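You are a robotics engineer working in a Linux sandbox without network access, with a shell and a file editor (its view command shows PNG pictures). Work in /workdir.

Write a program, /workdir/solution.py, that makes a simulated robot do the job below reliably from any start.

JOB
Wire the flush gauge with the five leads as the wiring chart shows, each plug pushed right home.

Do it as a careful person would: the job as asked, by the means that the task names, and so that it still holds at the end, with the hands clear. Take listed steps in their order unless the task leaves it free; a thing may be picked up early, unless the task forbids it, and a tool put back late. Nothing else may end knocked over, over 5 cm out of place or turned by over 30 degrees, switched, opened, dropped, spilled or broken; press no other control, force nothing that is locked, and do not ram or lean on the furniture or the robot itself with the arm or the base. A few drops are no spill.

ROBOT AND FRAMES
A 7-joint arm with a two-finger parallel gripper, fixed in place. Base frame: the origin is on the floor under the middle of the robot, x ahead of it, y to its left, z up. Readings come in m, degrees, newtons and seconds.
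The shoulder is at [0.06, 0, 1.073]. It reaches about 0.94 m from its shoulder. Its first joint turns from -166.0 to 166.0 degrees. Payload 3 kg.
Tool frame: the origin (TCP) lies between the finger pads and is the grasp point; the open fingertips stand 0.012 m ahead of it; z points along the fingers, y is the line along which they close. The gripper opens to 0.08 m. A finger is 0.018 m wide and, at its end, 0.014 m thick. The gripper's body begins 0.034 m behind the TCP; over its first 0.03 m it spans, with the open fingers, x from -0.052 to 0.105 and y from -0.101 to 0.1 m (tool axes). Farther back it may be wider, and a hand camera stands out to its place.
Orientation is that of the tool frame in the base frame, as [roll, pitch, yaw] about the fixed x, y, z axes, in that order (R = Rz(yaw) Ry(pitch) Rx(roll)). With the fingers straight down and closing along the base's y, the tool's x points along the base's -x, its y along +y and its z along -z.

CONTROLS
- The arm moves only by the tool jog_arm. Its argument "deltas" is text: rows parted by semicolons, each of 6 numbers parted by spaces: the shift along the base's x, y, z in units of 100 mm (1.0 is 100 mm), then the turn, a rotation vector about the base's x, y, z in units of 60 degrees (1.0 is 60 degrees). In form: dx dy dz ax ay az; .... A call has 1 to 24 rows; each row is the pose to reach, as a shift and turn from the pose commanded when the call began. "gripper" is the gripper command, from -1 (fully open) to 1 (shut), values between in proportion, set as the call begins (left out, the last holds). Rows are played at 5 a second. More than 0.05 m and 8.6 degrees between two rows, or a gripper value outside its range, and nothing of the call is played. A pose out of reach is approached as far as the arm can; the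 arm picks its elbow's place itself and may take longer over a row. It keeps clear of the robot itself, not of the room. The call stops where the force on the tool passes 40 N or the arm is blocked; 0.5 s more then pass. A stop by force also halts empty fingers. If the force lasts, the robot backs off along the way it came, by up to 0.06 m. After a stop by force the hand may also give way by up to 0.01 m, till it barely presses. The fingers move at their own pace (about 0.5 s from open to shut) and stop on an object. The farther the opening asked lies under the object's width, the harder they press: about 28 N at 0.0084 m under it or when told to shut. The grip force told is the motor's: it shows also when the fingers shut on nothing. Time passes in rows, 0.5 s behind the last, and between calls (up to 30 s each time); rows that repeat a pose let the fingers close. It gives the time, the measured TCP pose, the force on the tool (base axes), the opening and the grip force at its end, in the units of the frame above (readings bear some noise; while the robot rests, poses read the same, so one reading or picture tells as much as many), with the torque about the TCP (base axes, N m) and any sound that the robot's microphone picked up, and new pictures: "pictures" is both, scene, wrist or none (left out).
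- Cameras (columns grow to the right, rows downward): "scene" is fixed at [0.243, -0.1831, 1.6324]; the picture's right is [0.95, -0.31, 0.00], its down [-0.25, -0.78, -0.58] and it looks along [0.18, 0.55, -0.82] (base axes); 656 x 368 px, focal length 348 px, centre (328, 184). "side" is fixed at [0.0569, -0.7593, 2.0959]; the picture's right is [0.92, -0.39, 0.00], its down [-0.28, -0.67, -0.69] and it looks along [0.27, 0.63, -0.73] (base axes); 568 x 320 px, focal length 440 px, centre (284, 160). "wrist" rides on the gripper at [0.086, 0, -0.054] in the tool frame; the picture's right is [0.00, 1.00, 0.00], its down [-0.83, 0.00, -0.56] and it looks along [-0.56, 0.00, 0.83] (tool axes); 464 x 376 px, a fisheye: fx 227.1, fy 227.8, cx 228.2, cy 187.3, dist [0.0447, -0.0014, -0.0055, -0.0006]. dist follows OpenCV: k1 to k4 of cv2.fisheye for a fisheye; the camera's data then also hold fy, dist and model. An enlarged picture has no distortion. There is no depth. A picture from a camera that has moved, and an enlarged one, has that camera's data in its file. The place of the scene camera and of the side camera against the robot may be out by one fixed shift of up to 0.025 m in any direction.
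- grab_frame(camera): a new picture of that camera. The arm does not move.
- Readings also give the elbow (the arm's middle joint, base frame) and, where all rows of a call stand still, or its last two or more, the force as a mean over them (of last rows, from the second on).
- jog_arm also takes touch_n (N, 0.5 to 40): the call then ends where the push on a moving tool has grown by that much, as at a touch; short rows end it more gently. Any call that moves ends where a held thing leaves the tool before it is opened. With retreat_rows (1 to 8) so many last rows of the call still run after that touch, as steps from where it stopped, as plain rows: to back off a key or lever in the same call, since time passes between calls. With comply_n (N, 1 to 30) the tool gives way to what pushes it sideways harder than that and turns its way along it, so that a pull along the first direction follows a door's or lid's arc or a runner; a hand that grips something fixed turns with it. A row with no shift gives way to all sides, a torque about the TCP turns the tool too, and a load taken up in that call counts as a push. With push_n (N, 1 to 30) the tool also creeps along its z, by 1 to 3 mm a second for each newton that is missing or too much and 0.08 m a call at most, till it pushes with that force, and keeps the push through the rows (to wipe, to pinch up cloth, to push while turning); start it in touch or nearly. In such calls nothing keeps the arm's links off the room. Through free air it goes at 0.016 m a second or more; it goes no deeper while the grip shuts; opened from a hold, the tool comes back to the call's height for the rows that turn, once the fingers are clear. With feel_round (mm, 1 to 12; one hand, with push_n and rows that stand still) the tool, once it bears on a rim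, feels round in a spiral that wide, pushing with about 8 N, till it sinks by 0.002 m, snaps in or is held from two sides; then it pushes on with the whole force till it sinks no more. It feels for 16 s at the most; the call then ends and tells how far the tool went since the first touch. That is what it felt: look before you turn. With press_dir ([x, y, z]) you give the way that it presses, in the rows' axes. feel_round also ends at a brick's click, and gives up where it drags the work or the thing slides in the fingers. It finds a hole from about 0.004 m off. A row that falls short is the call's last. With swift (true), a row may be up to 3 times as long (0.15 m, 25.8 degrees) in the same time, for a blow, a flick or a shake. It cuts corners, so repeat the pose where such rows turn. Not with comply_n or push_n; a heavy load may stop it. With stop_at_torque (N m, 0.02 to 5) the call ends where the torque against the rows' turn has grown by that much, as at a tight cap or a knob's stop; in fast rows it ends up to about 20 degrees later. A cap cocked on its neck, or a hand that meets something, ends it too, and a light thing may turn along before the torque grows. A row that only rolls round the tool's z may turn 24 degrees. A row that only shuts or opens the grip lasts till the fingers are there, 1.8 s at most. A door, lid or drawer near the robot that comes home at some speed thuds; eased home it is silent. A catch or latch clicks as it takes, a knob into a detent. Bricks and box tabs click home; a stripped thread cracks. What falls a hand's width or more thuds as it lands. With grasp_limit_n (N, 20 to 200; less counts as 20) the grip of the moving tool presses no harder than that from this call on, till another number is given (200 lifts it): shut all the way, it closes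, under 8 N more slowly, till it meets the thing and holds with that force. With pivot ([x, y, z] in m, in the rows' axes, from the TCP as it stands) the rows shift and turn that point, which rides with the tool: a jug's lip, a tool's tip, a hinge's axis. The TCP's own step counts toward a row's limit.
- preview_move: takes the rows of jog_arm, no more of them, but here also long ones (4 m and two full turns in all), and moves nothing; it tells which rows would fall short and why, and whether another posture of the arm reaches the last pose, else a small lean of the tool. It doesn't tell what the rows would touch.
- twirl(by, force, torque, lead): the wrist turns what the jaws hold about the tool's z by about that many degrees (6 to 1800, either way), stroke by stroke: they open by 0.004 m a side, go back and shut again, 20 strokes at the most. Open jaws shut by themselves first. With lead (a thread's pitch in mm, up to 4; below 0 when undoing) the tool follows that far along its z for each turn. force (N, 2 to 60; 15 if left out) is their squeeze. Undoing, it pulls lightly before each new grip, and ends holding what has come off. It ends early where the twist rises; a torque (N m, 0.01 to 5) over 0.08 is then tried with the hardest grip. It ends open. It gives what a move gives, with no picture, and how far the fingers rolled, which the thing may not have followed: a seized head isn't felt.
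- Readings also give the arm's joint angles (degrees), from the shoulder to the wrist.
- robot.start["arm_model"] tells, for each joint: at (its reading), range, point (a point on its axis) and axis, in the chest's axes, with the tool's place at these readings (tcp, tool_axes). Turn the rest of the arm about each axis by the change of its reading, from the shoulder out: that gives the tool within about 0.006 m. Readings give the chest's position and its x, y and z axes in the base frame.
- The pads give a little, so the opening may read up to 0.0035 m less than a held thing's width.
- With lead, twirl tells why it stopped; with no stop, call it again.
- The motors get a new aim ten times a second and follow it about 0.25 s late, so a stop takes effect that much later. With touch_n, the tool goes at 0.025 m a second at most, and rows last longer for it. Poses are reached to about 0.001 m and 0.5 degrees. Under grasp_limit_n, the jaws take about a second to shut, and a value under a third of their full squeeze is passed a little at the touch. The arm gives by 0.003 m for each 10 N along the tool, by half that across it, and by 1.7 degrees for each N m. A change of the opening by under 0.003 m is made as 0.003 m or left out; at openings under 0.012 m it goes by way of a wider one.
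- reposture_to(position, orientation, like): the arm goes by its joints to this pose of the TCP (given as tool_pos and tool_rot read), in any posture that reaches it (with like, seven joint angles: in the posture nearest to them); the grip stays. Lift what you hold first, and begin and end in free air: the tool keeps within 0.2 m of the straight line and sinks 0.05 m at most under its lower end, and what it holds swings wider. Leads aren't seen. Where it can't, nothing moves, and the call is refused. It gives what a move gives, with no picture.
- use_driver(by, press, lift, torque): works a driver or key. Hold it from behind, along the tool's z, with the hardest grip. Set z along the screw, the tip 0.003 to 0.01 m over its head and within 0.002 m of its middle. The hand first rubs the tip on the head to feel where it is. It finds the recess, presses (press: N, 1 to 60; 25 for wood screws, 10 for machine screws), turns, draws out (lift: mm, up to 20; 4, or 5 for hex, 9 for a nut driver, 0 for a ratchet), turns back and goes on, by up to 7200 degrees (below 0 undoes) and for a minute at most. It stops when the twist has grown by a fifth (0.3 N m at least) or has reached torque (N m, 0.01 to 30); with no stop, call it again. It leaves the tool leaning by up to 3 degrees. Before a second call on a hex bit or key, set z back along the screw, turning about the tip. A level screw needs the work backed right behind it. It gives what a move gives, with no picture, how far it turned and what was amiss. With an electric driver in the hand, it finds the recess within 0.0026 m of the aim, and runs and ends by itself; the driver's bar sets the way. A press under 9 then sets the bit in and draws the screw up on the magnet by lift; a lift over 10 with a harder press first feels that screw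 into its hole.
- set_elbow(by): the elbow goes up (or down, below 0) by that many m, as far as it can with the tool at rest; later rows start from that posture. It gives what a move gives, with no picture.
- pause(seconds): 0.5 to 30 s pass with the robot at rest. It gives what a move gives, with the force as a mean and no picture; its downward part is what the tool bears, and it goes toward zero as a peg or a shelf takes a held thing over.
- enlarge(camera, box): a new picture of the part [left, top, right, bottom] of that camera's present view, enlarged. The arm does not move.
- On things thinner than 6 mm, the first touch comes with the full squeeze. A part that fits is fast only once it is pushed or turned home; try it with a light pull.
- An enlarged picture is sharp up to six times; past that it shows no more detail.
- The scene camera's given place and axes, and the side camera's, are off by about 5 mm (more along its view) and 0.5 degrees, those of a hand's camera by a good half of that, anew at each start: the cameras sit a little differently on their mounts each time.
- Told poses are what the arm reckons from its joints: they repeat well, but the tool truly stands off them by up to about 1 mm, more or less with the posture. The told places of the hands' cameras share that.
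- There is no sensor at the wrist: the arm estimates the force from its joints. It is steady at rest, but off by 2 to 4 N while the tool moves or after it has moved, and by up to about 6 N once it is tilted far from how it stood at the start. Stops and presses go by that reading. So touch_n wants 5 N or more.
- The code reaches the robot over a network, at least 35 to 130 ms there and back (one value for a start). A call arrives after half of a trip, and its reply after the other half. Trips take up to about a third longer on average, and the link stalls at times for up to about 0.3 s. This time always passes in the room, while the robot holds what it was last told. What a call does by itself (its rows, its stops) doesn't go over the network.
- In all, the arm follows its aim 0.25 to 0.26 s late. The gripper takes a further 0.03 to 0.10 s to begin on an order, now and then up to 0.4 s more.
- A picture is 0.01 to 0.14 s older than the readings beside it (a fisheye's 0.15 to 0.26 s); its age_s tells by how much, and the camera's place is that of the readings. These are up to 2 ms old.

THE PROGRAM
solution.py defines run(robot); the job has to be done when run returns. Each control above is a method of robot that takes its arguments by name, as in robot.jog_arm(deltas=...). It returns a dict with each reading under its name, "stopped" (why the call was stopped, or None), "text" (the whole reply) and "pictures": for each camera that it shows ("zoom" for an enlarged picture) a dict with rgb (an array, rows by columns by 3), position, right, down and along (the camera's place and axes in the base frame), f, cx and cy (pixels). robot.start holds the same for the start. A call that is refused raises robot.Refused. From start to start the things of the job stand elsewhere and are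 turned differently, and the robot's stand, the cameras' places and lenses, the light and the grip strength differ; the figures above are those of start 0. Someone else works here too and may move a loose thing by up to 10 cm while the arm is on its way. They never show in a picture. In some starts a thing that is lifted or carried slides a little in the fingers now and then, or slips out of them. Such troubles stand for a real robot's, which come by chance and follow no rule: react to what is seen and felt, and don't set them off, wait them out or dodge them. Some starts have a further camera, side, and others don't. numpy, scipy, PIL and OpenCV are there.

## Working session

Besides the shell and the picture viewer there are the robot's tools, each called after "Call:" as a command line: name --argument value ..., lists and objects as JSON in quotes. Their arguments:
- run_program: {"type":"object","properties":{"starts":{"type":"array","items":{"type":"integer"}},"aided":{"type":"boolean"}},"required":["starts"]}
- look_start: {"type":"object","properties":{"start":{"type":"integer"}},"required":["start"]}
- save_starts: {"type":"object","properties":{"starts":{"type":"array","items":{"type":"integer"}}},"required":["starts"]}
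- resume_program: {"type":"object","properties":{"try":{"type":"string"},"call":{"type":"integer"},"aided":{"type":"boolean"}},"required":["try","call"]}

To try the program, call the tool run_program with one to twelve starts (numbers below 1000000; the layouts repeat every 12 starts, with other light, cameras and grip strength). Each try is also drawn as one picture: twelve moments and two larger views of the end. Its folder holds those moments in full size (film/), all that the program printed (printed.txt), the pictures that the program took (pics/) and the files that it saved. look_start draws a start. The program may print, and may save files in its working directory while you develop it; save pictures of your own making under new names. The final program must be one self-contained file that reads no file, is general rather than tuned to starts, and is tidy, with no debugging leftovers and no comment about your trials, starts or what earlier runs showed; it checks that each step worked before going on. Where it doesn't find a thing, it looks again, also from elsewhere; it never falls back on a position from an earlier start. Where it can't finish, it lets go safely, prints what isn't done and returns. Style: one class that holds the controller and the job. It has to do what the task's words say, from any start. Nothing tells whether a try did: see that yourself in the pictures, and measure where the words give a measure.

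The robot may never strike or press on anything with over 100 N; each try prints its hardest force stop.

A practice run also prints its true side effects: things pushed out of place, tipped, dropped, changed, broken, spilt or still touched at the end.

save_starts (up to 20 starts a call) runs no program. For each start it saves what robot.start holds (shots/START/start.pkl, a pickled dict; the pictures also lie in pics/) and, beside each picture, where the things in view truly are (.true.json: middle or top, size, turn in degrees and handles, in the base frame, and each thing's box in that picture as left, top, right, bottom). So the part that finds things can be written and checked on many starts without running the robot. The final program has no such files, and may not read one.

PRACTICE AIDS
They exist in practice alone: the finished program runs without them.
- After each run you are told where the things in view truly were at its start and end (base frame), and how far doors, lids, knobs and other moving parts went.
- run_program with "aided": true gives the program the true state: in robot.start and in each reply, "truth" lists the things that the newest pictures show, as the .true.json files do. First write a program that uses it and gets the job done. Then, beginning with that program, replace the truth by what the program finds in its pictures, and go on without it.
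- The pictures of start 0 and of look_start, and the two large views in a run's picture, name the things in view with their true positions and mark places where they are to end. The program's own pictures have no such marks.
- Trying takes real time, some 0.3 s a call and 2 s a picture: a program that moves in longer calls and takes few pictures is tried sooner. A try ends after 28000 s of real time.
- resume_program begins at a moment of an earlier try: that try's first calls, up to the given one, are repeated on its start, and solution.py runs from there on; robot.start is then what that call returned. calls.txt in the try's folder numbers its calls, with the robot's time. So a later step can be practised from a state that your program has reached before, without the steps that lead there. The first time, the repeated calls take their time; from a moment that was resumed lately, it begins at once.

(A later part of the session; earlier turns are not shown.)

```bash
cd /workdir; cat src/40_plan.py
```

```text
    # ------------------------------------------------------------------ planning

    def free_sockets(self, colour):
        return [left for left in self.wiring[colour] if left not in self.plugged]

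    def footprint(self, plug, before, behind, margin):
        """The cells under a plug's body, made longer at its ends and wider."""
        length, width, _ = plug.shape
        corners = [(along, side * (width + margin), 0.0) for along, side in (
            (length + before, 1), (length + before, -1), (-length - behind, -1), (-length - behind, 1))]
        rows, columns = cells(self.in_gauge(plug.middle + corners @ plug_axes(plug.heading, 0.0).T))
        return cv2.fillConvexPoly(np.zeros(MAP_SHAPE, np.uint8), np.c_[columns, rows].astype(np.int32), 1) > 0

    def heights(self, plugs=()):
        """The map of how high the hand has to stay to clear the gauge, the plugs that are in and some loose plugs."""
        heights = np.full(MAP_SHAPE, -1.0, np.float32)
        for plug in plugs:
            heights[self.footprint(plug, 0.002, RELIEF, 0.002)] = 0.021
        for low, high in np.array(self.fixed_boxes()):
            rows, columns = cells(np.array([high + 0.002, low - 0.002]))
            patch = heights[rows[0]:rows[1] + 1, columns[0]:columns[1] + 1]
            patch[:] = np.maximum(patch, high[2] + 0.003)
        return heights

    def other_leads(self, colour):
        return morph(np.any([mask for other, mask in self.cords.items() if other != colour], 0), cv2.MORPH_OPEN, 2)

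    def lies_on(self, upper, lower):
        """Tells whether a lead lies on another: whether that one is seen in several pieces beside it."""
        beside = distances(self.cords[upper]) < 0.0045
        whole = self.cords[lower] | (distances(self.cords[lower]) < 0.006) & ~beside
        return sum((piece & beside & self.cords[lower]).any() for piece in blobs(whole, 300)) > 1

    def tangle(self, plug):
        """A cost for lifting a plug's lead from under loose leads: the more, the nearer to the edge their ends would swing."""
        (depth, left, _), cost = self.in_gauge(plug.middle), 0.0
        for other in self.loose:
            if other.colour != plug.colour and len(self.free_sockets(other.colour)) == 2 and self.lies_on(other.colour, plug.colour):
                place = self.in_gauge(other.middle)
                cost += max(-place[0] - 0.15, 0.0) * (30.0 if place[0] < depth and abs(place[1] - left) < 0.3 else 10.0)
        return cost

    def arches(self, colour):
        """The map of how far the cords are that arch over the bench from the other leads' sockets."""
        arches = np.zeros(MAP_SHAPE, bool)
        for other in {plug.colour for plug in self.plugged.values()} - {colour}:
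            arches[:ARCH_ROWS] |= self.cords[other][:ARCH_ROWS]
        return distances(arches)

    def surroundings(self, plug):
        """What is around a plug: the heights of other things, how far cords and their arches are, and whether it is covered."""
        others = self.other_leads(plug.colour)
        own = morph(self.cords[plug.colour] & ~self.footprint(plug, 0.005, 0.04, 0.005), cv2.MORPH_OPEN, 2)
        top = self.footprint(plug, -0.003, -0.003, -0.003) | self.footprint(plug, PIN, RELIEF + 0.005, 0.002 - plug.shape[1])
        return SimpleNamespace(heights=self.heights([other for other in self.loose if other is not plug]),
                               cords=distances(others | own), arches=self.arches(plug.colour),
                               covered=(others & top).sum() > 10 and len(self.free_sockets(plug.colour)) == 2)

    def hand(self, pose, opening):
        """Points on the hand at a pose, in the gauge's frame."""
        return self.in_gauge(pose[0]) + hand_points(round(opening, 3)) @ (self.frame @ attitude(*pose[1:])).T

    def fits(self, pose, opening, heights):
        points = self.hand(pose, opening)
        return bool((points[:, 2] > heights[cells(points)]).all())

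    def room(self, grasp, cords):
        """How far the fingertips of a grasp stay from cords."""
        points = self.hand(grasp.pose, grasp.opening)
        return cords[cells(points[points[:, 2] < points[:, 2].min() + 0.005])].min()

    def grasp_at(self, point, heading, lean, width, skew, tips):
        """A grasp on something of a width that lies askew to the hand, with the fingertips so high over the bench."""
        height = tips + 0.012 * np.cos(np.radians(lean)) + 0.009 * abs(np.sin(np.radians(lean)))
        position, angle = np.r_[point[:2], self.origin[2] + height], np.radians(skew)
        opening = (width + 0.005) / np.cos(angle) + 0.018 * np.tan(angle) + max(0.013 - width, 0.004)
        return SimpleNamespace(pose=(position, self.unwound(position, heading)[0], lean, 0.0), width=width, opening=opening)

    def body_grasp(self, plug, around, lean, back):
        """The cost of a grasp on a plug's body, some way back from its middle, and that grasp; None if it cannot be made."""
        where = plug.middle - back * ahead(plug.heading), plug.heading, lean, 2.0 * plug.shape[1], 0.0
        grasp = self.grasp_at(*where, 0.002)
        strain = self.strain(grasp.pose)
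        if strain > 1.0 or not self.fits(grasp.pose, grasp.opening, around.heights):
            return None
        room = self.room(grasp, around.cords)
        cost = 0.6 * strain ** 2 + 50.0 * max(0.006 - room, 0.0) + 0.025 * max(lean - 14.0, 0.0) + 3.5 * around.covered
        camera = self.in_gauge(grasp.pose[0] + attitude(*grasp.pose[1:]) @ CAMERA_PLACE)
        cost += 2.0 * (lean > 14.0 and around.arches[cells(camera)] < 0.035)
        if room > 0.0015:
            return cost, grasp
        return cost + 0.5 + abs(lean) / 40.0, self.grasp_at(*where, CORD_WIDTH + 0.001)

    def lined_up(self, plug, pose, left, gap, roll):
        """The pose in which a hand that took a plug at a pose holds it square to a socket, with a gap to the face."""
        held = (plug.middle - pose[0]) @ attitude(*pose[1:]) * (1.0, 0.0, 1.0)
        angles = self.facing, pose[2] - plug.pitch, roll
        return self.place(-gap - plug.shape[0], left, SOCKET_HEIGHT) - attitude(*angles) @ held, *angles

    def plug_grasps(self, plug, around, left):
        """The grasps with which a loose plug can go into a socket, with their costs."""
        for lean, back in itertools.product((14.0, 7.0, 21.0, 28.0, 0.0), (0.003, 0.007, 0.0, 0.012)):
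            found = self.body_grasp(plug, around, lean, back)
            if not found:
                continue
            cost, grasp = found
            homes = [self.lined_up(plug, grasp.pose, left, 0.0, roll)
                     for roll in ((0.0, 6.0, 12.0, -6.0, -12.0) if plug.shape == ROUND else (0.0,))]
            for extra, home in sorted(((self.strain(home) ** 2 + 0.01 * abs(home[3]), home) for home in homes), key=FIRST):
                if extra < 1.2 and self.fits(home, grasp.opening, around.heights):
                    extra += 10.0 * max(extra - 0.9, 0.0) + 0.004 * abs(lean - 12.0) + 15.0 * abs(back - 0.003)
                    yield cost + extra, changed(grasp, socket=left, roll=home[3])
                    break

    def cord_grasps(self, colour):
        """The grasps on a lead's cord, with their costs. Before the gauge the fingers stand off centre."""
        heights, others, grid = self.heights(self.loose), distances(self.other_leads(colour)), self.map_grid()
        headings = self.facing + np.arange(0.0, 360.0, 15.0)
        places, angles = centre_line(self.cords[colour])
        for k in np.unique(places // 8, axis=0, return_index=True)[1]:
            point, course = grid[tuple(places[k])], self.facing + angles[k]
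            aside = max(self.in_gauge(point)[0] + 0.024, 0.0)
            for heading, lean in itertools.product(headings[askew(headings, course) < 40.0], (0.0, -18.0, 18.0)):
                grasp = self.grasp_at(point - aside * self.frame[0], heading, lean, CORD_WIDTH, askew(heading, course), 0.0)
                grasp = changed(grasp, opening=grasp.opening + 2.0 * aside)
                if aside < 0.025 and self.fits(grasp.pose, grasp.opening, heights) and self.strain(grasp.pose) < 1.0:
                    yield (0.6 * self.strain(grasp.pose) ** 2 + (askew(heading, course) / 55.0) ** 2 + 0.01 * abs(lean)
                           + 20.0 * aside + 3.0 / (1.0 + (self.room(grasp, others) / 0.003) ** 2)), grasp

    def crowding(self, colour, middles, headings):
        """A cost for each place where a plug might be laid, for being near other leads, the gauge or an edge."""
        others = distances(self.other_leads(colour))
        clear = np.min([others[cells(self.in_gauge(middles + along * ahead(headings)))] for along in (-0.03, 0.0, 0.03)], 0)
        depths, lefts, _ = self.in_gauge(middles).T
        radii = np.linalg.norm((middles - self.shoulder)[:, :2], axis=1)
        return (1.5 * np.exp(-clear / 0.02) + 25.0 * (abs(depths + 0.175) - 0.045).clip(0.0)
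                + 40.0 * (abs(lefts) - 0.55).clip(0.0) + 12.0 * (abs(radii - 0.55) - 0.19).clip(0.0))

    def lay_line(self, plug):
        """The poses through which a hanging lead is laid along the bench, so that its far plug comes to lie as given.

        The hand lets the tip down and goes round it on an arc, which keeps the cord just taut. It heads along the line as
        far as the wrist turns, which lays a flat plug on its face.
        """
        over = np.r_[plug.middle[:2], self.origin[2]] + 0.045 * ahead(plug.heading)
        heading = max(self.facing + wrap(plug.heading + 180.0 - self.facing), bearing(over - self.shoulder) - 100.0)
        arc = [(HANG * np.sin(angle) - HANG_BACK, HANG * np.cos(angle)) for angle in np.radians(np.arange(12.0, 60.0, 6.0))]
        return [(over + HANG_BACK * ahead(heading) - along * ahead(plug.heading) + height * UP, heading, 14.0, 0.0)
                for along, height in [(0.0, LIFT), (0.0, HANG - 0.005), *arc, (0.43, 0.27)]]

    def ease(self, plug, lefts):
        """The cost of taking a plug to one of some sockets, should it come to lie a little nearer the gauge than given."""
        around = SimpleNamespace(heights=self.heights(), cords=np.ones(MAP_SHAPE), arches=self.arches(plug.colour), covered=False)
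        plug = changed(plug, middle=plug.middle + 0.03 * self.frame[0])
        return min([3.0] + [cost for left in lefts for cost, _ in self.plug_grasps(plug, around, left)])

    def landing(self, colour, left):
        """The cost of the best place for a lead's far plug while the other goes into a socket, and the plug in that place."""
        middles = self.map_grid()[250:400:10, ::10].reshape(-1, 3)
        depths, sideways, _ = (self.in_gauge(middles) - (-0.12, left, 0.0)).T
        headings = self.facing + np.copysign(90.0, sideways)
        other, = set(self.wiring[colour]) - {left}
        costs = (self.crowding(colour, middles, headings) + 30.0 * (np.hypot(depths, sideways) - 0.45).clip(0.0)
                 + 20.0 * (0.4 - abs(sideways)).clip(0.0) ** 2 + 0.5 * (sideways * (other - left) < 0.0)
                 + 0.7 * (colour == 'black') * (sideways > 0.0))
        for middle in self.landings[colour]:
            costs += 0.5 * (np.linalg.norm(middles - middle, axis=1) < 0.06)
        options = []
        for k in np.argsort(costs):
            plug = new_plug(colour, middles[k], headings[k])
            if self.strain(self.lay_line(plug)[0]) < 0.75:
                options.append((costs[k] + self.ease(plug, [other]), plug))
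                if len(options) > 60 or min(options, key=FIRST)[0] < costs[k] + 0.3:
                    break
        return min(options, key=FIRST)

    def out_of_reach(self, colour, places, spare):
        """A cost for each place to which a lead that has a plug in does not reach with some length to spare."""
        return sum(30.0 * (np.linalg.norm(places - self.place(-0.12, left, 0.0), axis=1) + spare - 0.45).clip(0.0)
                   for left in self.wiring[colour] if left in self.plugged)

    def drag_goal(self, plug, pose):
        """The pose to which a cord is drawn from a pose, so that the plug that trails it ends where it can be taken."""
        level = np.r_[pose[0][:2], plug.middle[2]]
        goals = plane_grid(level, *self.frame[:2], 0.24, 0.12, 0.02).reshape(-1, 3)
        length, middles = np.linalg.norm(plug.middle - level), plug.middle
        for share in np.linspace(0.0, 1.0, 25):
            places = level + share * (goals - level)
            middles = places + length * unit(middles - places)
        stiffness = np.clip(1.1 - length / 0.22, 0.0, 1.0)
        straight = np.copysign(length, (plug.middle - level) @ ahead(pose[1])) * ahead(pose[1])
        middles = goals + length * unit(stiffness * straight + (1.0 - stiffness) * (middles - goals))
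        headings, ways = bearing(middles - goals), np.linalg.norm(goals - level, axis=1)
        costs = (self.crowding(plug.colour, middles, headings) + self.out_of_reach(plug.colour, goals, length)
                 + 8.0 * abs(ways - 0.14) ** 2 + 40.0 * (abs(self.in_gauge(goals)[:, 0] + 0.2) - 0.08).clip(0.0)
                 + 2.0 * (np.linalg.norm(middles - plug.middle, axis=1) < 0.04)
                 + 2.0 * ((goals - level) @ unit(plug.middle - level) > 0.2 * ways))
        options, heights = [(np.inf, pose)], self.heights()
        for k in np.argsort(costs):
            goal = pose[0] + goals[k] - level, pose[1], 0.0, 0.0
            if len(options) < 30 and self.strain(goal) < 0.9 and all(
                    self.fits(raised(passed, 0.01), 0.03, heights) for passed in between(pose, goal, 0.01)):
                trailed = new_plug(plug.colour, middles[k], headings[k])
                options.append((costs[k] + self.ease(trailed, self.free_sockets(plug.colour)), goal))
        return min(options, key=FIRST)[1]

    def cord_options(self, colour, left):
        """The steps that move a lead by its cord: a drag from just behind a plug, else a fetch for a socket."""
        tries = len(self.tried[colour])
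        for cost, grasp in self.cord_grasps(colour):
            far, plug = min([(0.25, None)] + [(np.linalg.norm(plug.middle - grasp.pose[0]), plug)
                                              for plug in self.loose if plug.colour == colour], key=FIRST)
            if plug:
                hemmed = min(self.strain((self.place(-0.25, *self.in_gauge(grasp.pose[0])[1:]), grasp.pose[1], 0.0, 0.0)), 1.0)
                yield cost + 4.0 * abs(far - 0.08) + 0.7 * hemmed + 0.15 * tries, self.drag, plug, grasp
            if left is not None:
                yield cost + 3.0 * far + 1.5, self.fetch, new_plug(colour, *grasp.pose[:2]), changed(grasp, socket=left)

    def options(self, colour):
        """The steps that can come next for a lead: cost, method, plug and grasp.

        A lead that is begun is finished first. Of the others, those come first that have to be moved by their cords, then
        the one with flat plugs, then those nearest the gauge, which the plugs that are in would hem in.
        """
        free = self.free_sockets(colour)
        plugs = [(plug, self.surroundings(plug)) for plug in self.loose if plug.colour == colour]
        direct = [(cost, self.connect, plug, grasp) for (plug, around), left in itertools.product(plugs, free)
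                  for cost, grasp in self.plug_grasps(plug, around, left)]
        awkward = min([np.inf] + [option[0] for option in direct]) > 2.0 or len(self.tried[colour]) > 1
        if len(free) < 2:
            options = direct + [(-3.0 if left in self.suspects else 2.5, self.replug, self.plugged[left], self.plugged[left].grasp)
                                for left in self.wiring[colour] if left in self.plugged and (free or left in self.suspects)]
            if free and awkward:
                options += [(1.5 + cost, *option) for cost, *option in self.cord_options(colour, None)]
            return options
        landings = {left: self.landing(colour, left)[0] for left in free}
        rank = 10.0 + 8.0 * np.median(np.r_[0.2, np.nonzero(self.cords[colour])[0] * MAP_STEP]) - 3.0 * (colour == 'black')
        tangles = {id(plug): self.tangle(plug) for plug, _ in plugs}
        options = [(rank + cost + tangles[id(plug)] + landings[grasp.socket], step, plug, grasp)
                   for cost, step, plug, grasp in direct]
        if awkward:
            rank = rank + 2.0 + min(landings.values()) if direct else 5.0
            options += [(rank + cost, *option) for cost, *option in self.cord_options(colour, min(landings, key=landings.get))]
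        return options

    def choice(self):
        """The best step to come next: method, plug and grasp. A grasp that failed before is put off."""
        options = []
        for colour in sorted(self.wiring, key=lambda colour: len(self.free_sockets(colour))):
            if len(self.free_sockets(colour)) == 2 and min([np.inf] + [option[0] for option in options]) < 4.0:
                break
            for cost, step, plug, grasp in self.options(colour):
                near = [np.linalg.norm(position - grasp.pose[0]) < 0.02 for position in self.tried[colour]]
                options.append((cost + 0.2 * len(near) + 0.7 * sum(near), step, plug, grasp))
        return min(options, key=FIRST)[1:] if options else None

    def resting_pose(self, colour):
        """A pose near by at which what is held can be laid down clear of other things, within its cord's reach."""
        level = self.grasp_at(self.position, self.heading, 14.0, self.width, 0.0, 0.002).pose[0]
        places = plane_grid(level, *self.frame[:2], 0.25, 0.25, 0.01).reshape(-1, 3)
        costs = (self.crowding(colour, places, self.heading) + self.out_of_reach(colour, places, 0.05)
                 + 2.0 * np.linalg.norm(places - level, axis=1))
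        heights = self.heights()
        for place in places[np.argsort(costs)[:600]]:
            pose = place, self.heading, self.lean, 0.0
            if self.strain(pose) < 0.9 and self.fits(pose, self.width + 0.025, heights):
                return self.grasp_at(place, self.heading, self.lean, self.width, 0.0, 0.002).pose[0], *pose[1:]
        raise RuntimeError('there is no place for the %s lead' % colour)
```

```bash
cd /workdir; cat src/50_job.py src/60_run.py; cat ed.py; cat t_cmp.py
```

```text
    # ------------------------------------------------------------------ handling

    def sweep(self, poses, **options):
        """Takes what is held through poses, each as near as the arm gets; tells whether it got to the last."""
        return self.follow([self.within_reach(pose) for pose in poses], **options)

    def carry(self, goal, lowest, **options):
        """Takes what is held up, across and down to a pose, no higher than it takes to clear the gauge."""
        heights = self.heights()
        for height in np.arange(lowest, CLEAR_HEIGHT, 0.02):
            start, end = (raised(pose, max(height - self.in_gauge(pose[0])[2], 0.0)) for pose in (self.pose(), goal))
            across = [self.within_reach(pose) for pose in between(start, end, 0.025)]
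            if all(self.fits(raised(pose, -0.012), self.width + 0.01, heights) for pose in across):
                break
        way = between(self.pose(), start, 0.015) + [start] + across + [end] + between(end, goal, 0.015)
        if not self.follow(way, **options):
            raise RuntimeError('what was held did not get to its place')

    def hoist(self, colour, grasp):
        """Lifts a lead slowly until it hangs free over the middle of the bench, where nothing that it brings along can fall off.

        Where it catches it is let down a little and lifted once more.
        """
        depth, left, _ = self.in_gauge(self.position)
        angles = self.heading, max(self.lean, 14.0), 0.0
        top = self.place(-0.16, left, LIFT), *angles
        self.move_by(0.025 * UP, 0.01)
        for force in (6.0, min(6.0 + 1.5 * len(self.tried[colour]), 15.0)):
            clear = raised(self.pose(), 0.02)
            bend = self.place(np.clip(depth, -0.16, -0.08), left, max(self.in_gauge(clear[0])[2], 0.25)), *angles
            way = [clear] + between(clear, bend, 0.03) + between(bend, top, 0.035)
            free = self.sweep(way, touch_n=force if self.plugged else 15.0)
            self.keep_hold(grasp)
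            if free:
                return
            self.in_doubt = True
            self.move_by(-np.clip(self.in_gauge(self.position)[2] - 0.1, 0.0, 0.06) * UP, 0.015)
        raise RuntimeError('the %s lead is caught' % colour)

    def glide(self, goal):
        """Takes a hanging lead to a pose in legs that start and stop gently, so that it hardly swings."""
        start, phases = self.pose(), np.linspace(0.0, 1.0, 24)[1:]
        legs = 1 + int(max(np.linalg.norm(goal[0] - start[0]) / 0.3, abs(goal[1] - start[1]) / 80.0))
        eased = phases - np.sin(2.0 * np.pi * phases) / (2.0 * np.pi)
        return all(self.sweep(blend(start, goal, (leg + eased) / legs)) for leg in range(legs))

    def draw_out(self, colour, grasp):
        """Lifts a lead clear of the others and lays it along the bench on top of them, its far plug first."""
        landing = self.landing(colour, grasp.socket)[1]
        self.landings[colour].append(landing.middle)
        self.hoist(colour, grasp)
        line = self.lay_line(landing)
        arc = [pose for leg in zip(line[1:], line[2:]) for pose in between(*leg, 0.012)]
        if not (self.glide(line[0]) and self.sweep(between(*line[:2], 0.004) + line[1:2] * 5) and self.sweep(arc)):
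            raise RuntimeError('the %s lead was stopped on its way' % colour)
        self.keep_hold(grasp)

    def lower(self, pose):
        """Comes straight down to a pose. Where it meets something it stops and lets off the pressure."""
        free = all(self.move(raised(pose, rise), step, touch_n=7.0) for rise, step in ((0.006, 0.005), (0.0, 0.0008)))
        low = self.position[2]
        if not free or low > pose[0][2] + 0.0006:
            for _ in range(8):
                self.nudge(0.0006 * UP, 1)
                if self.position[2] > low + 0.0003:
                    break

    def let_go(self, room=0.009, back=0.0):
        """Opens the fingers by some room, draws them back from the gauge and raises the hand."""
        self.grip(min(self.width + room, 0.08))
        if back > 0.0:
            self.move_by(-back * self.frame[0], 0.004)
        self.move_by(0.05 * UP, 0.012)

    def approach(self, pose, rise, **options):
        """Brings the empty hand from above to some height over a pose; tells whether the arm can make that pose.

        Where there is room, a hand that is to lean far comes down upright, which keeps the shoulder facing it.
        """
        low = raised(pose, rise)
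        upright = *low[:2], 0.0, 0.0
        roomy = self.strain(upright) < 0.6 and self.fits(raised(upright, -0.015), 0.05, self.heights())
        via = upright if pose[2] > 21.0 and roomy else low
        if not self.fly(raised(via, CLEAR_HEIGHT - self.in_gauge(via[0])[2])):
            return False
        way = self.robot.preview_move(deltas=self.rows(between(self.pose(), via, 0.03) + between(via, pose, 0.03)))
        return 'would fall short' not in way['text'] and self.follow([via, low], **options)

    def hover(self, grasp):
        """Brings the open hand over a grasp."""
        if not self.approach(grasp.pose, 0.05, gripper=1.0 - grasp.opening / 0.04):
            raise RuntimeError('the arm cannot make the grasp')

    def aim(self, plug, grasp):
        """Looks at a loose plug from its side and from over its grasp; returns both as they are now."""
        side = self.side_view(plug)
        self.hover(grasp)
        seen = self.sight(plug, side)
        if seen.score < 0.5:
            if sum(np.linalg.norm(position - grasp.pose[0]) < 0.012 for position in self.tried[plug.colour]) < 2:
                raise RuntimeError('the %s plug is no longer where it was' % plug.colour)
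            seen = plug
        seen = changed(seen, shape=plug.shape)
        self.loose = [seen if other is plug else other for other in self.loose]
        grasps = [(cost + 0.02 * abs(other.pose[2] - grasp.pose[2]), other)
                  for cost, other in self.plug_grasps(seen, self.surroundings(seen), grasp.socket)]
        if not grasps:
            self.tried[plug.colour] += [grasp.pose[0]] * 2
            raise RuntimeError('the %s plug cannot be taken as it lies' % plug.colour)
        best = min(grasps, key=FIRST)[1]
        return seen, changed(best, pose=(best.pose[0], self.heading + wrap(best.pose[1] - self.heading), *best.pose[2:]))

    def take(self, grasp, feel=0.0):
        """Comes down to a grasp, or a little farther to feel for the bench, and shuts the fingers."""
        self.move(raised(grasp.pose, 0.05))
        self.lower(raised(grasp.pose, -feel))
        if self.position[2] - grasp.pose[0][2] > 0.005:
            raise RuntimeError('something is in the way of the fingers')
        self.grip(0.0)

    def holds(self, width):
        """Tells whether the fingers press on something of a width."""
        return self.reply['gripper_force'] > 10.0 and -0.0025 < self.width - width < 0.001

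    def keep_hold(self, grasp):
        if not self.holds(grasp.width):
            raise RuntimeError('the fingers do not hold what they should')

    def lay(self, colour):
        """Lays what is held in a clear place, coming from behind so that its cord trails."""
        pose = self.resting_pose(colour)
        self.carry(self.within_reach((pose[0] + 0.07 * (UP - ahead(pose[1])), *pose[1:])), 0.06)
        self.move(raised(pose, 0.012), 0.006, touch_n=7.0)
        self.lower(pose)
        self.let_go(0.025)

    def tip_over(self, colour):
        """Rolls a flat plug that is held on its edge past its balance and lets it down on its face, to each side in turn."""
        pose = raised(self.resting_pose(colour), 0.04)
        self.carry(pose, 0.15)
        heights, side = self.heights(self.loose), (-1) ** len(self.tried[colour])
        for roll in (40.0 * side, -40.0 * side, 20.0 * side):
            if self.strain((*pose[:3], roll)) < 0.9 and self.fits((*pose[:3], roll), 0.04, heights):
                self.move((*pose[:3], roll), touch_n=7.0)
                break
        self.grip(0.04)
        self.move(raised(pose, 0.05), 0.01)

    def push(self, force):
        """Pushes the held plug on and lets off the pressure; returns how far it went."""
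        start, stroke = self.position, 0.012
        unstopped = self.move_by(stroke * self.frame[0], 0.001, touch_n=force)
        gone = (self.position - start) @ self.frame[0]
        if unstopped:
            self.nudge((gone - stroke) * self.frame[0], 1)
        return gone

    def insert(self, home, grasp, heights):
        """Pushes the held plug to a pose; tells whether it snapped home.

        A pin that meets the rim feels for the hole. One that jams is rocked, first the way that its height suggests.
        """
        self.snapped = False
        self.move((home[0] - PIN / 2 * self.frame[0], *home[1:]), 0.0015, touch_n=8.0)
        begun = self.snapped or (home[0] - self.position) @ self.frame[0] < PIN - 0.0014 and self.push(20.0) > 0.001
        if not begun and not self.snapped:
            self.nudge(0.0 * UP, 5, push_n=20.0, feel_round=5.0, press_dir=self.frame[0].tolist())
        mouth = self.place(0.0, grasp.socket, SOCKET_HEIGHT)
        lever = (self.position - mouth) @ self.axes
        for rock in np.copysign(5.0, self.position[2] - home[0][2] - 0.0005) * np.array([1, 2, 3, -1, -2, 0]):
            angles = home[1], home[2] + rock, home[3]
            pose = mouth + attitude(*angles) @ lever, *angles
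            if not self.snapped and self.fits(pose, grasp.width, heights):
                self.move(pose, 0.002)
                self.push(22.0 if rock else 26.0)
                lever = (self.position - mouth) @ self.axes
        return self.snapped

    def pull_out(self, grasp):
        """Draws the held plug straight back out of its socket."""
        doubt = self.in_doubt
        self.move_by(-0.028 * self.frame[0], 0.002)
        self.in_doubt = True
        self.keep_hold(grasp)
        self.in_doubt = doubt
        del self.plugged[grasp.socket]

    def plug_in(self, plug, grasp, taken):
        """Carries a plug that was taken at a pose to its socket and pushes it home. A first plug draws its lead out."""
        self.keep_hold(grasp)
        left = grasp.socket
        if len(self.free_sockets(plug.colour)) == 2:
            self.draw_out(plug.colour, grasp)
        before, home = (self.lined_up(plug, taken, left, gap, grasp.roll) for gap in (PIN + 0.018, 0.0))
        self.carry(raised(before, 0.015), 0.105)
        self.move(before, 0.01)
        self.keep_hold(grasp)
        middle, heights = self.place(-plug.shape[0], left, SOCKET_HEIGHT), self.heights()
        self.plugged[left] = changed(new_plug(plug.colour, middle, self.facing), grasp=changed(grasp, pose=home))
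        if not self.insert(home, grasp, heights):
            self.pull_out(grasp)
            raise RuntimeError('the %s plug did not go home' % plug.colour)
        self.tried[plug.colour] = []
        self.let_go(back=(self.position - home[0]) @ self.frame[0] + 0.002)

    def put_away(self, colour):
        """Ends a step that failed: what is still carried is laid on the bench, if need be from another posture."""
        if self.width > 0.002 and self.reply['gripper_force'] > 10.0 and self.in_gauge(self.position)[2] > 0.03:
            for _ in range(2):
                try:
                    return self.lay(colour)
                except RuntimeError:
                    self.fly((self.place(-0.16, 0.8 * self.in_gauge(self.position)[1], CLEAR_HEIGHT), self.facing, 0.0, 0.0))
            self.lower(self.grasp_at(self.position, self.heading, self.lean, 0.0, 0.0, 0.002).pose)
        return self.let_go(0.02)

    # ------------------------------------------------------------------ the steps

    def connect(self, plug, grasp):
        """Takes a loose plug and plugs it in. A flat plug that stands on its edge is only tipped over."""
        plug, grasp = self.aim(plug, grasp)
        self.take(grasp)
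        if plug.shape == FLAT and self.holds(2.0 * ON_EDGE[1]):
            self.tip_over(plug.colour)
        else:
            self.plug_in(plug, grasp, self.pose())

    def take_cord(self, grasp):
        self.hover(grasp)
        self.take(grasp, 0.0015)
        self.keep_hold(grasp)

    def drag(self, plug, grasp):
        """Takes a cord behind its plug and draws it low over the bench, so that the plug slides to where it can be taken."""
        goal = self.drag_goal(plug, grasp.pose)
        self.take_cord(grasp)
        self.move_by(0.02 * UP, 0.005)
        self.in_doubt |= not self.move(raised(goal, 0.02), 0.005, touch_n=7.0 if self.plugged else 15.0)
        self.move_by(-0.008 * UP, 0.004, touch_n=10.0)
        self.let_go(0.025)

    def fetch(self, plug, grasp):
        """Takes a lead by its cord, lifts it clear and lays it out where its plugs can be taken."""
        self.take_cord(grasp)
        self.draw_out(plug.colour, grasp)
        self.lay(plug.colour)

    def replug(self, plug, grasp):
        """Feels for a plug in its socket, draws it out and plugs it in anew: to lay its lead out again, or to get it home."""
        shift = -self.suspects.get(grasp.socket, 0.0) * self.frame[0]
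        self.hover(grasp)
        self.take(changed(grasp, pose=(grasp.pose[0] + shift, *grasp.pose[1:])))
        self.suspects.pop(grasp.socket, None)
        if not self.holds(grasp.width):
            del self.plugged[grasp.socket]
            raise RuntimeError('the %s plug has come out' % plug.colour)
        taken = self.pose()
        self.pull_out(grasp)
        self.plug_in(changed(plug, middle=plug.middle + shift), grasp, taken)

    # ------------------------------------------------------------------ the job

    def step(self, method, plug, grasp):
        """Does a step; tells whether it went well."""
        self.tried[plug.colour].append(grasp.pose[0])
        try:
            method(plug, grasp)
        except RuntimeError as trouble:
            print('Trying again:', trouble)
            self.put_away(plug.colour)
            return False
        self.in_doubt |= len(self.plugged) == len(SOCKETS) and method == self.connect
        return True

    def work(self):
        self.find_gauge()
        self.wiring = self.read_chart(self.read_labels(self.survey_gauge()))
        misses = 0
        for _ in range(60):
            self.scan((0.0, 0.14, -0.14)[misses % 3])
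            if len(self.plugged) == len(SOCKETS) and not self.in_doubt and not self.suspects:
                return
            choice = self.choice()
            misses = 0 if choice and self.step(*choice) else misses + 1
            if misses > 12:
                break
        raise RuntimeError('too many steps failed')

    def run(self):
        try:
            self.work()
        except (RuntimeError, self.robot.Refused) as trouble:
            print('Stopped:', trouble)
            self.let_go()
        for colour in COLOURS:
            count = sum(plug.colour == colour and left not in self.suspects for left, plug in self.plugged.items())
            if count < 2:
                print('Not done: the %s lead has %d of its 2 plugs in.' % (colour, count))


def run(robot):
    GaugeWirer(robot).run()
def edit(p, *pairs):
    s=open(p).read()
    for a,b in pairs:
        assert s.count(a)==1,(p,a,s.count(a)); s=s.replace(a,b)
    open(p,'w').write(s)
def cut(p,a,b,new):
    s=open(p).read(); i=s.index(a); j=s.index(b,i) if b else len(s); open(p,'w').write(s[:i]+new+s[j:])
from dv import *; import sys,glob,re,time
m=src()
for d in sorted(glob.glob('runs/'+sys.argv[1])):
    r=d[5:]; log=open(d+'/log.txt').read().split('\n')
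    ch=[l for l in log if 'CHOICE' in l]; sc=scans(r); land=[(int(l[1:].split('-')[0]),l.split()[-1]) for l in log if 'draw_out landing' in l]
    for s,l in zip(sc,ch):
        if not any(0<c-int(l[1:].split()[0])<22 for c,_ in land) or 'connect' not in l: continue
        R,w=at_scan(m,r,s)
        t=time.process_time(); c=w.choice(); t=time.process_time()-t
        old=l.split('CHOICE ')[1]; oldl=[x for cc,x in land if 0<cc-int(l[1:].split()[0])<22][0]
        nl=(w.in_gauge(w.landing(c[1].colour,c[2].socket)[1].middle)*1000).round() if c[0].__name__=='connect' else None
        same=c[0].__name__=='connect' and c[1].colour in old and ('->%s '%c[2].socket in old or c[2].socket==0 and '->0 ' in old) and np.abs(nl[:2]-eval(oldl)[:2]).max()<25
        if not same: print(r[9:],s,re.sub(r' o\d+','',old),oldl,'=>',c[0].__name__,c[1].colour,fg(w,c[2]),nl,'%.0fs'%t,flush=True)
```

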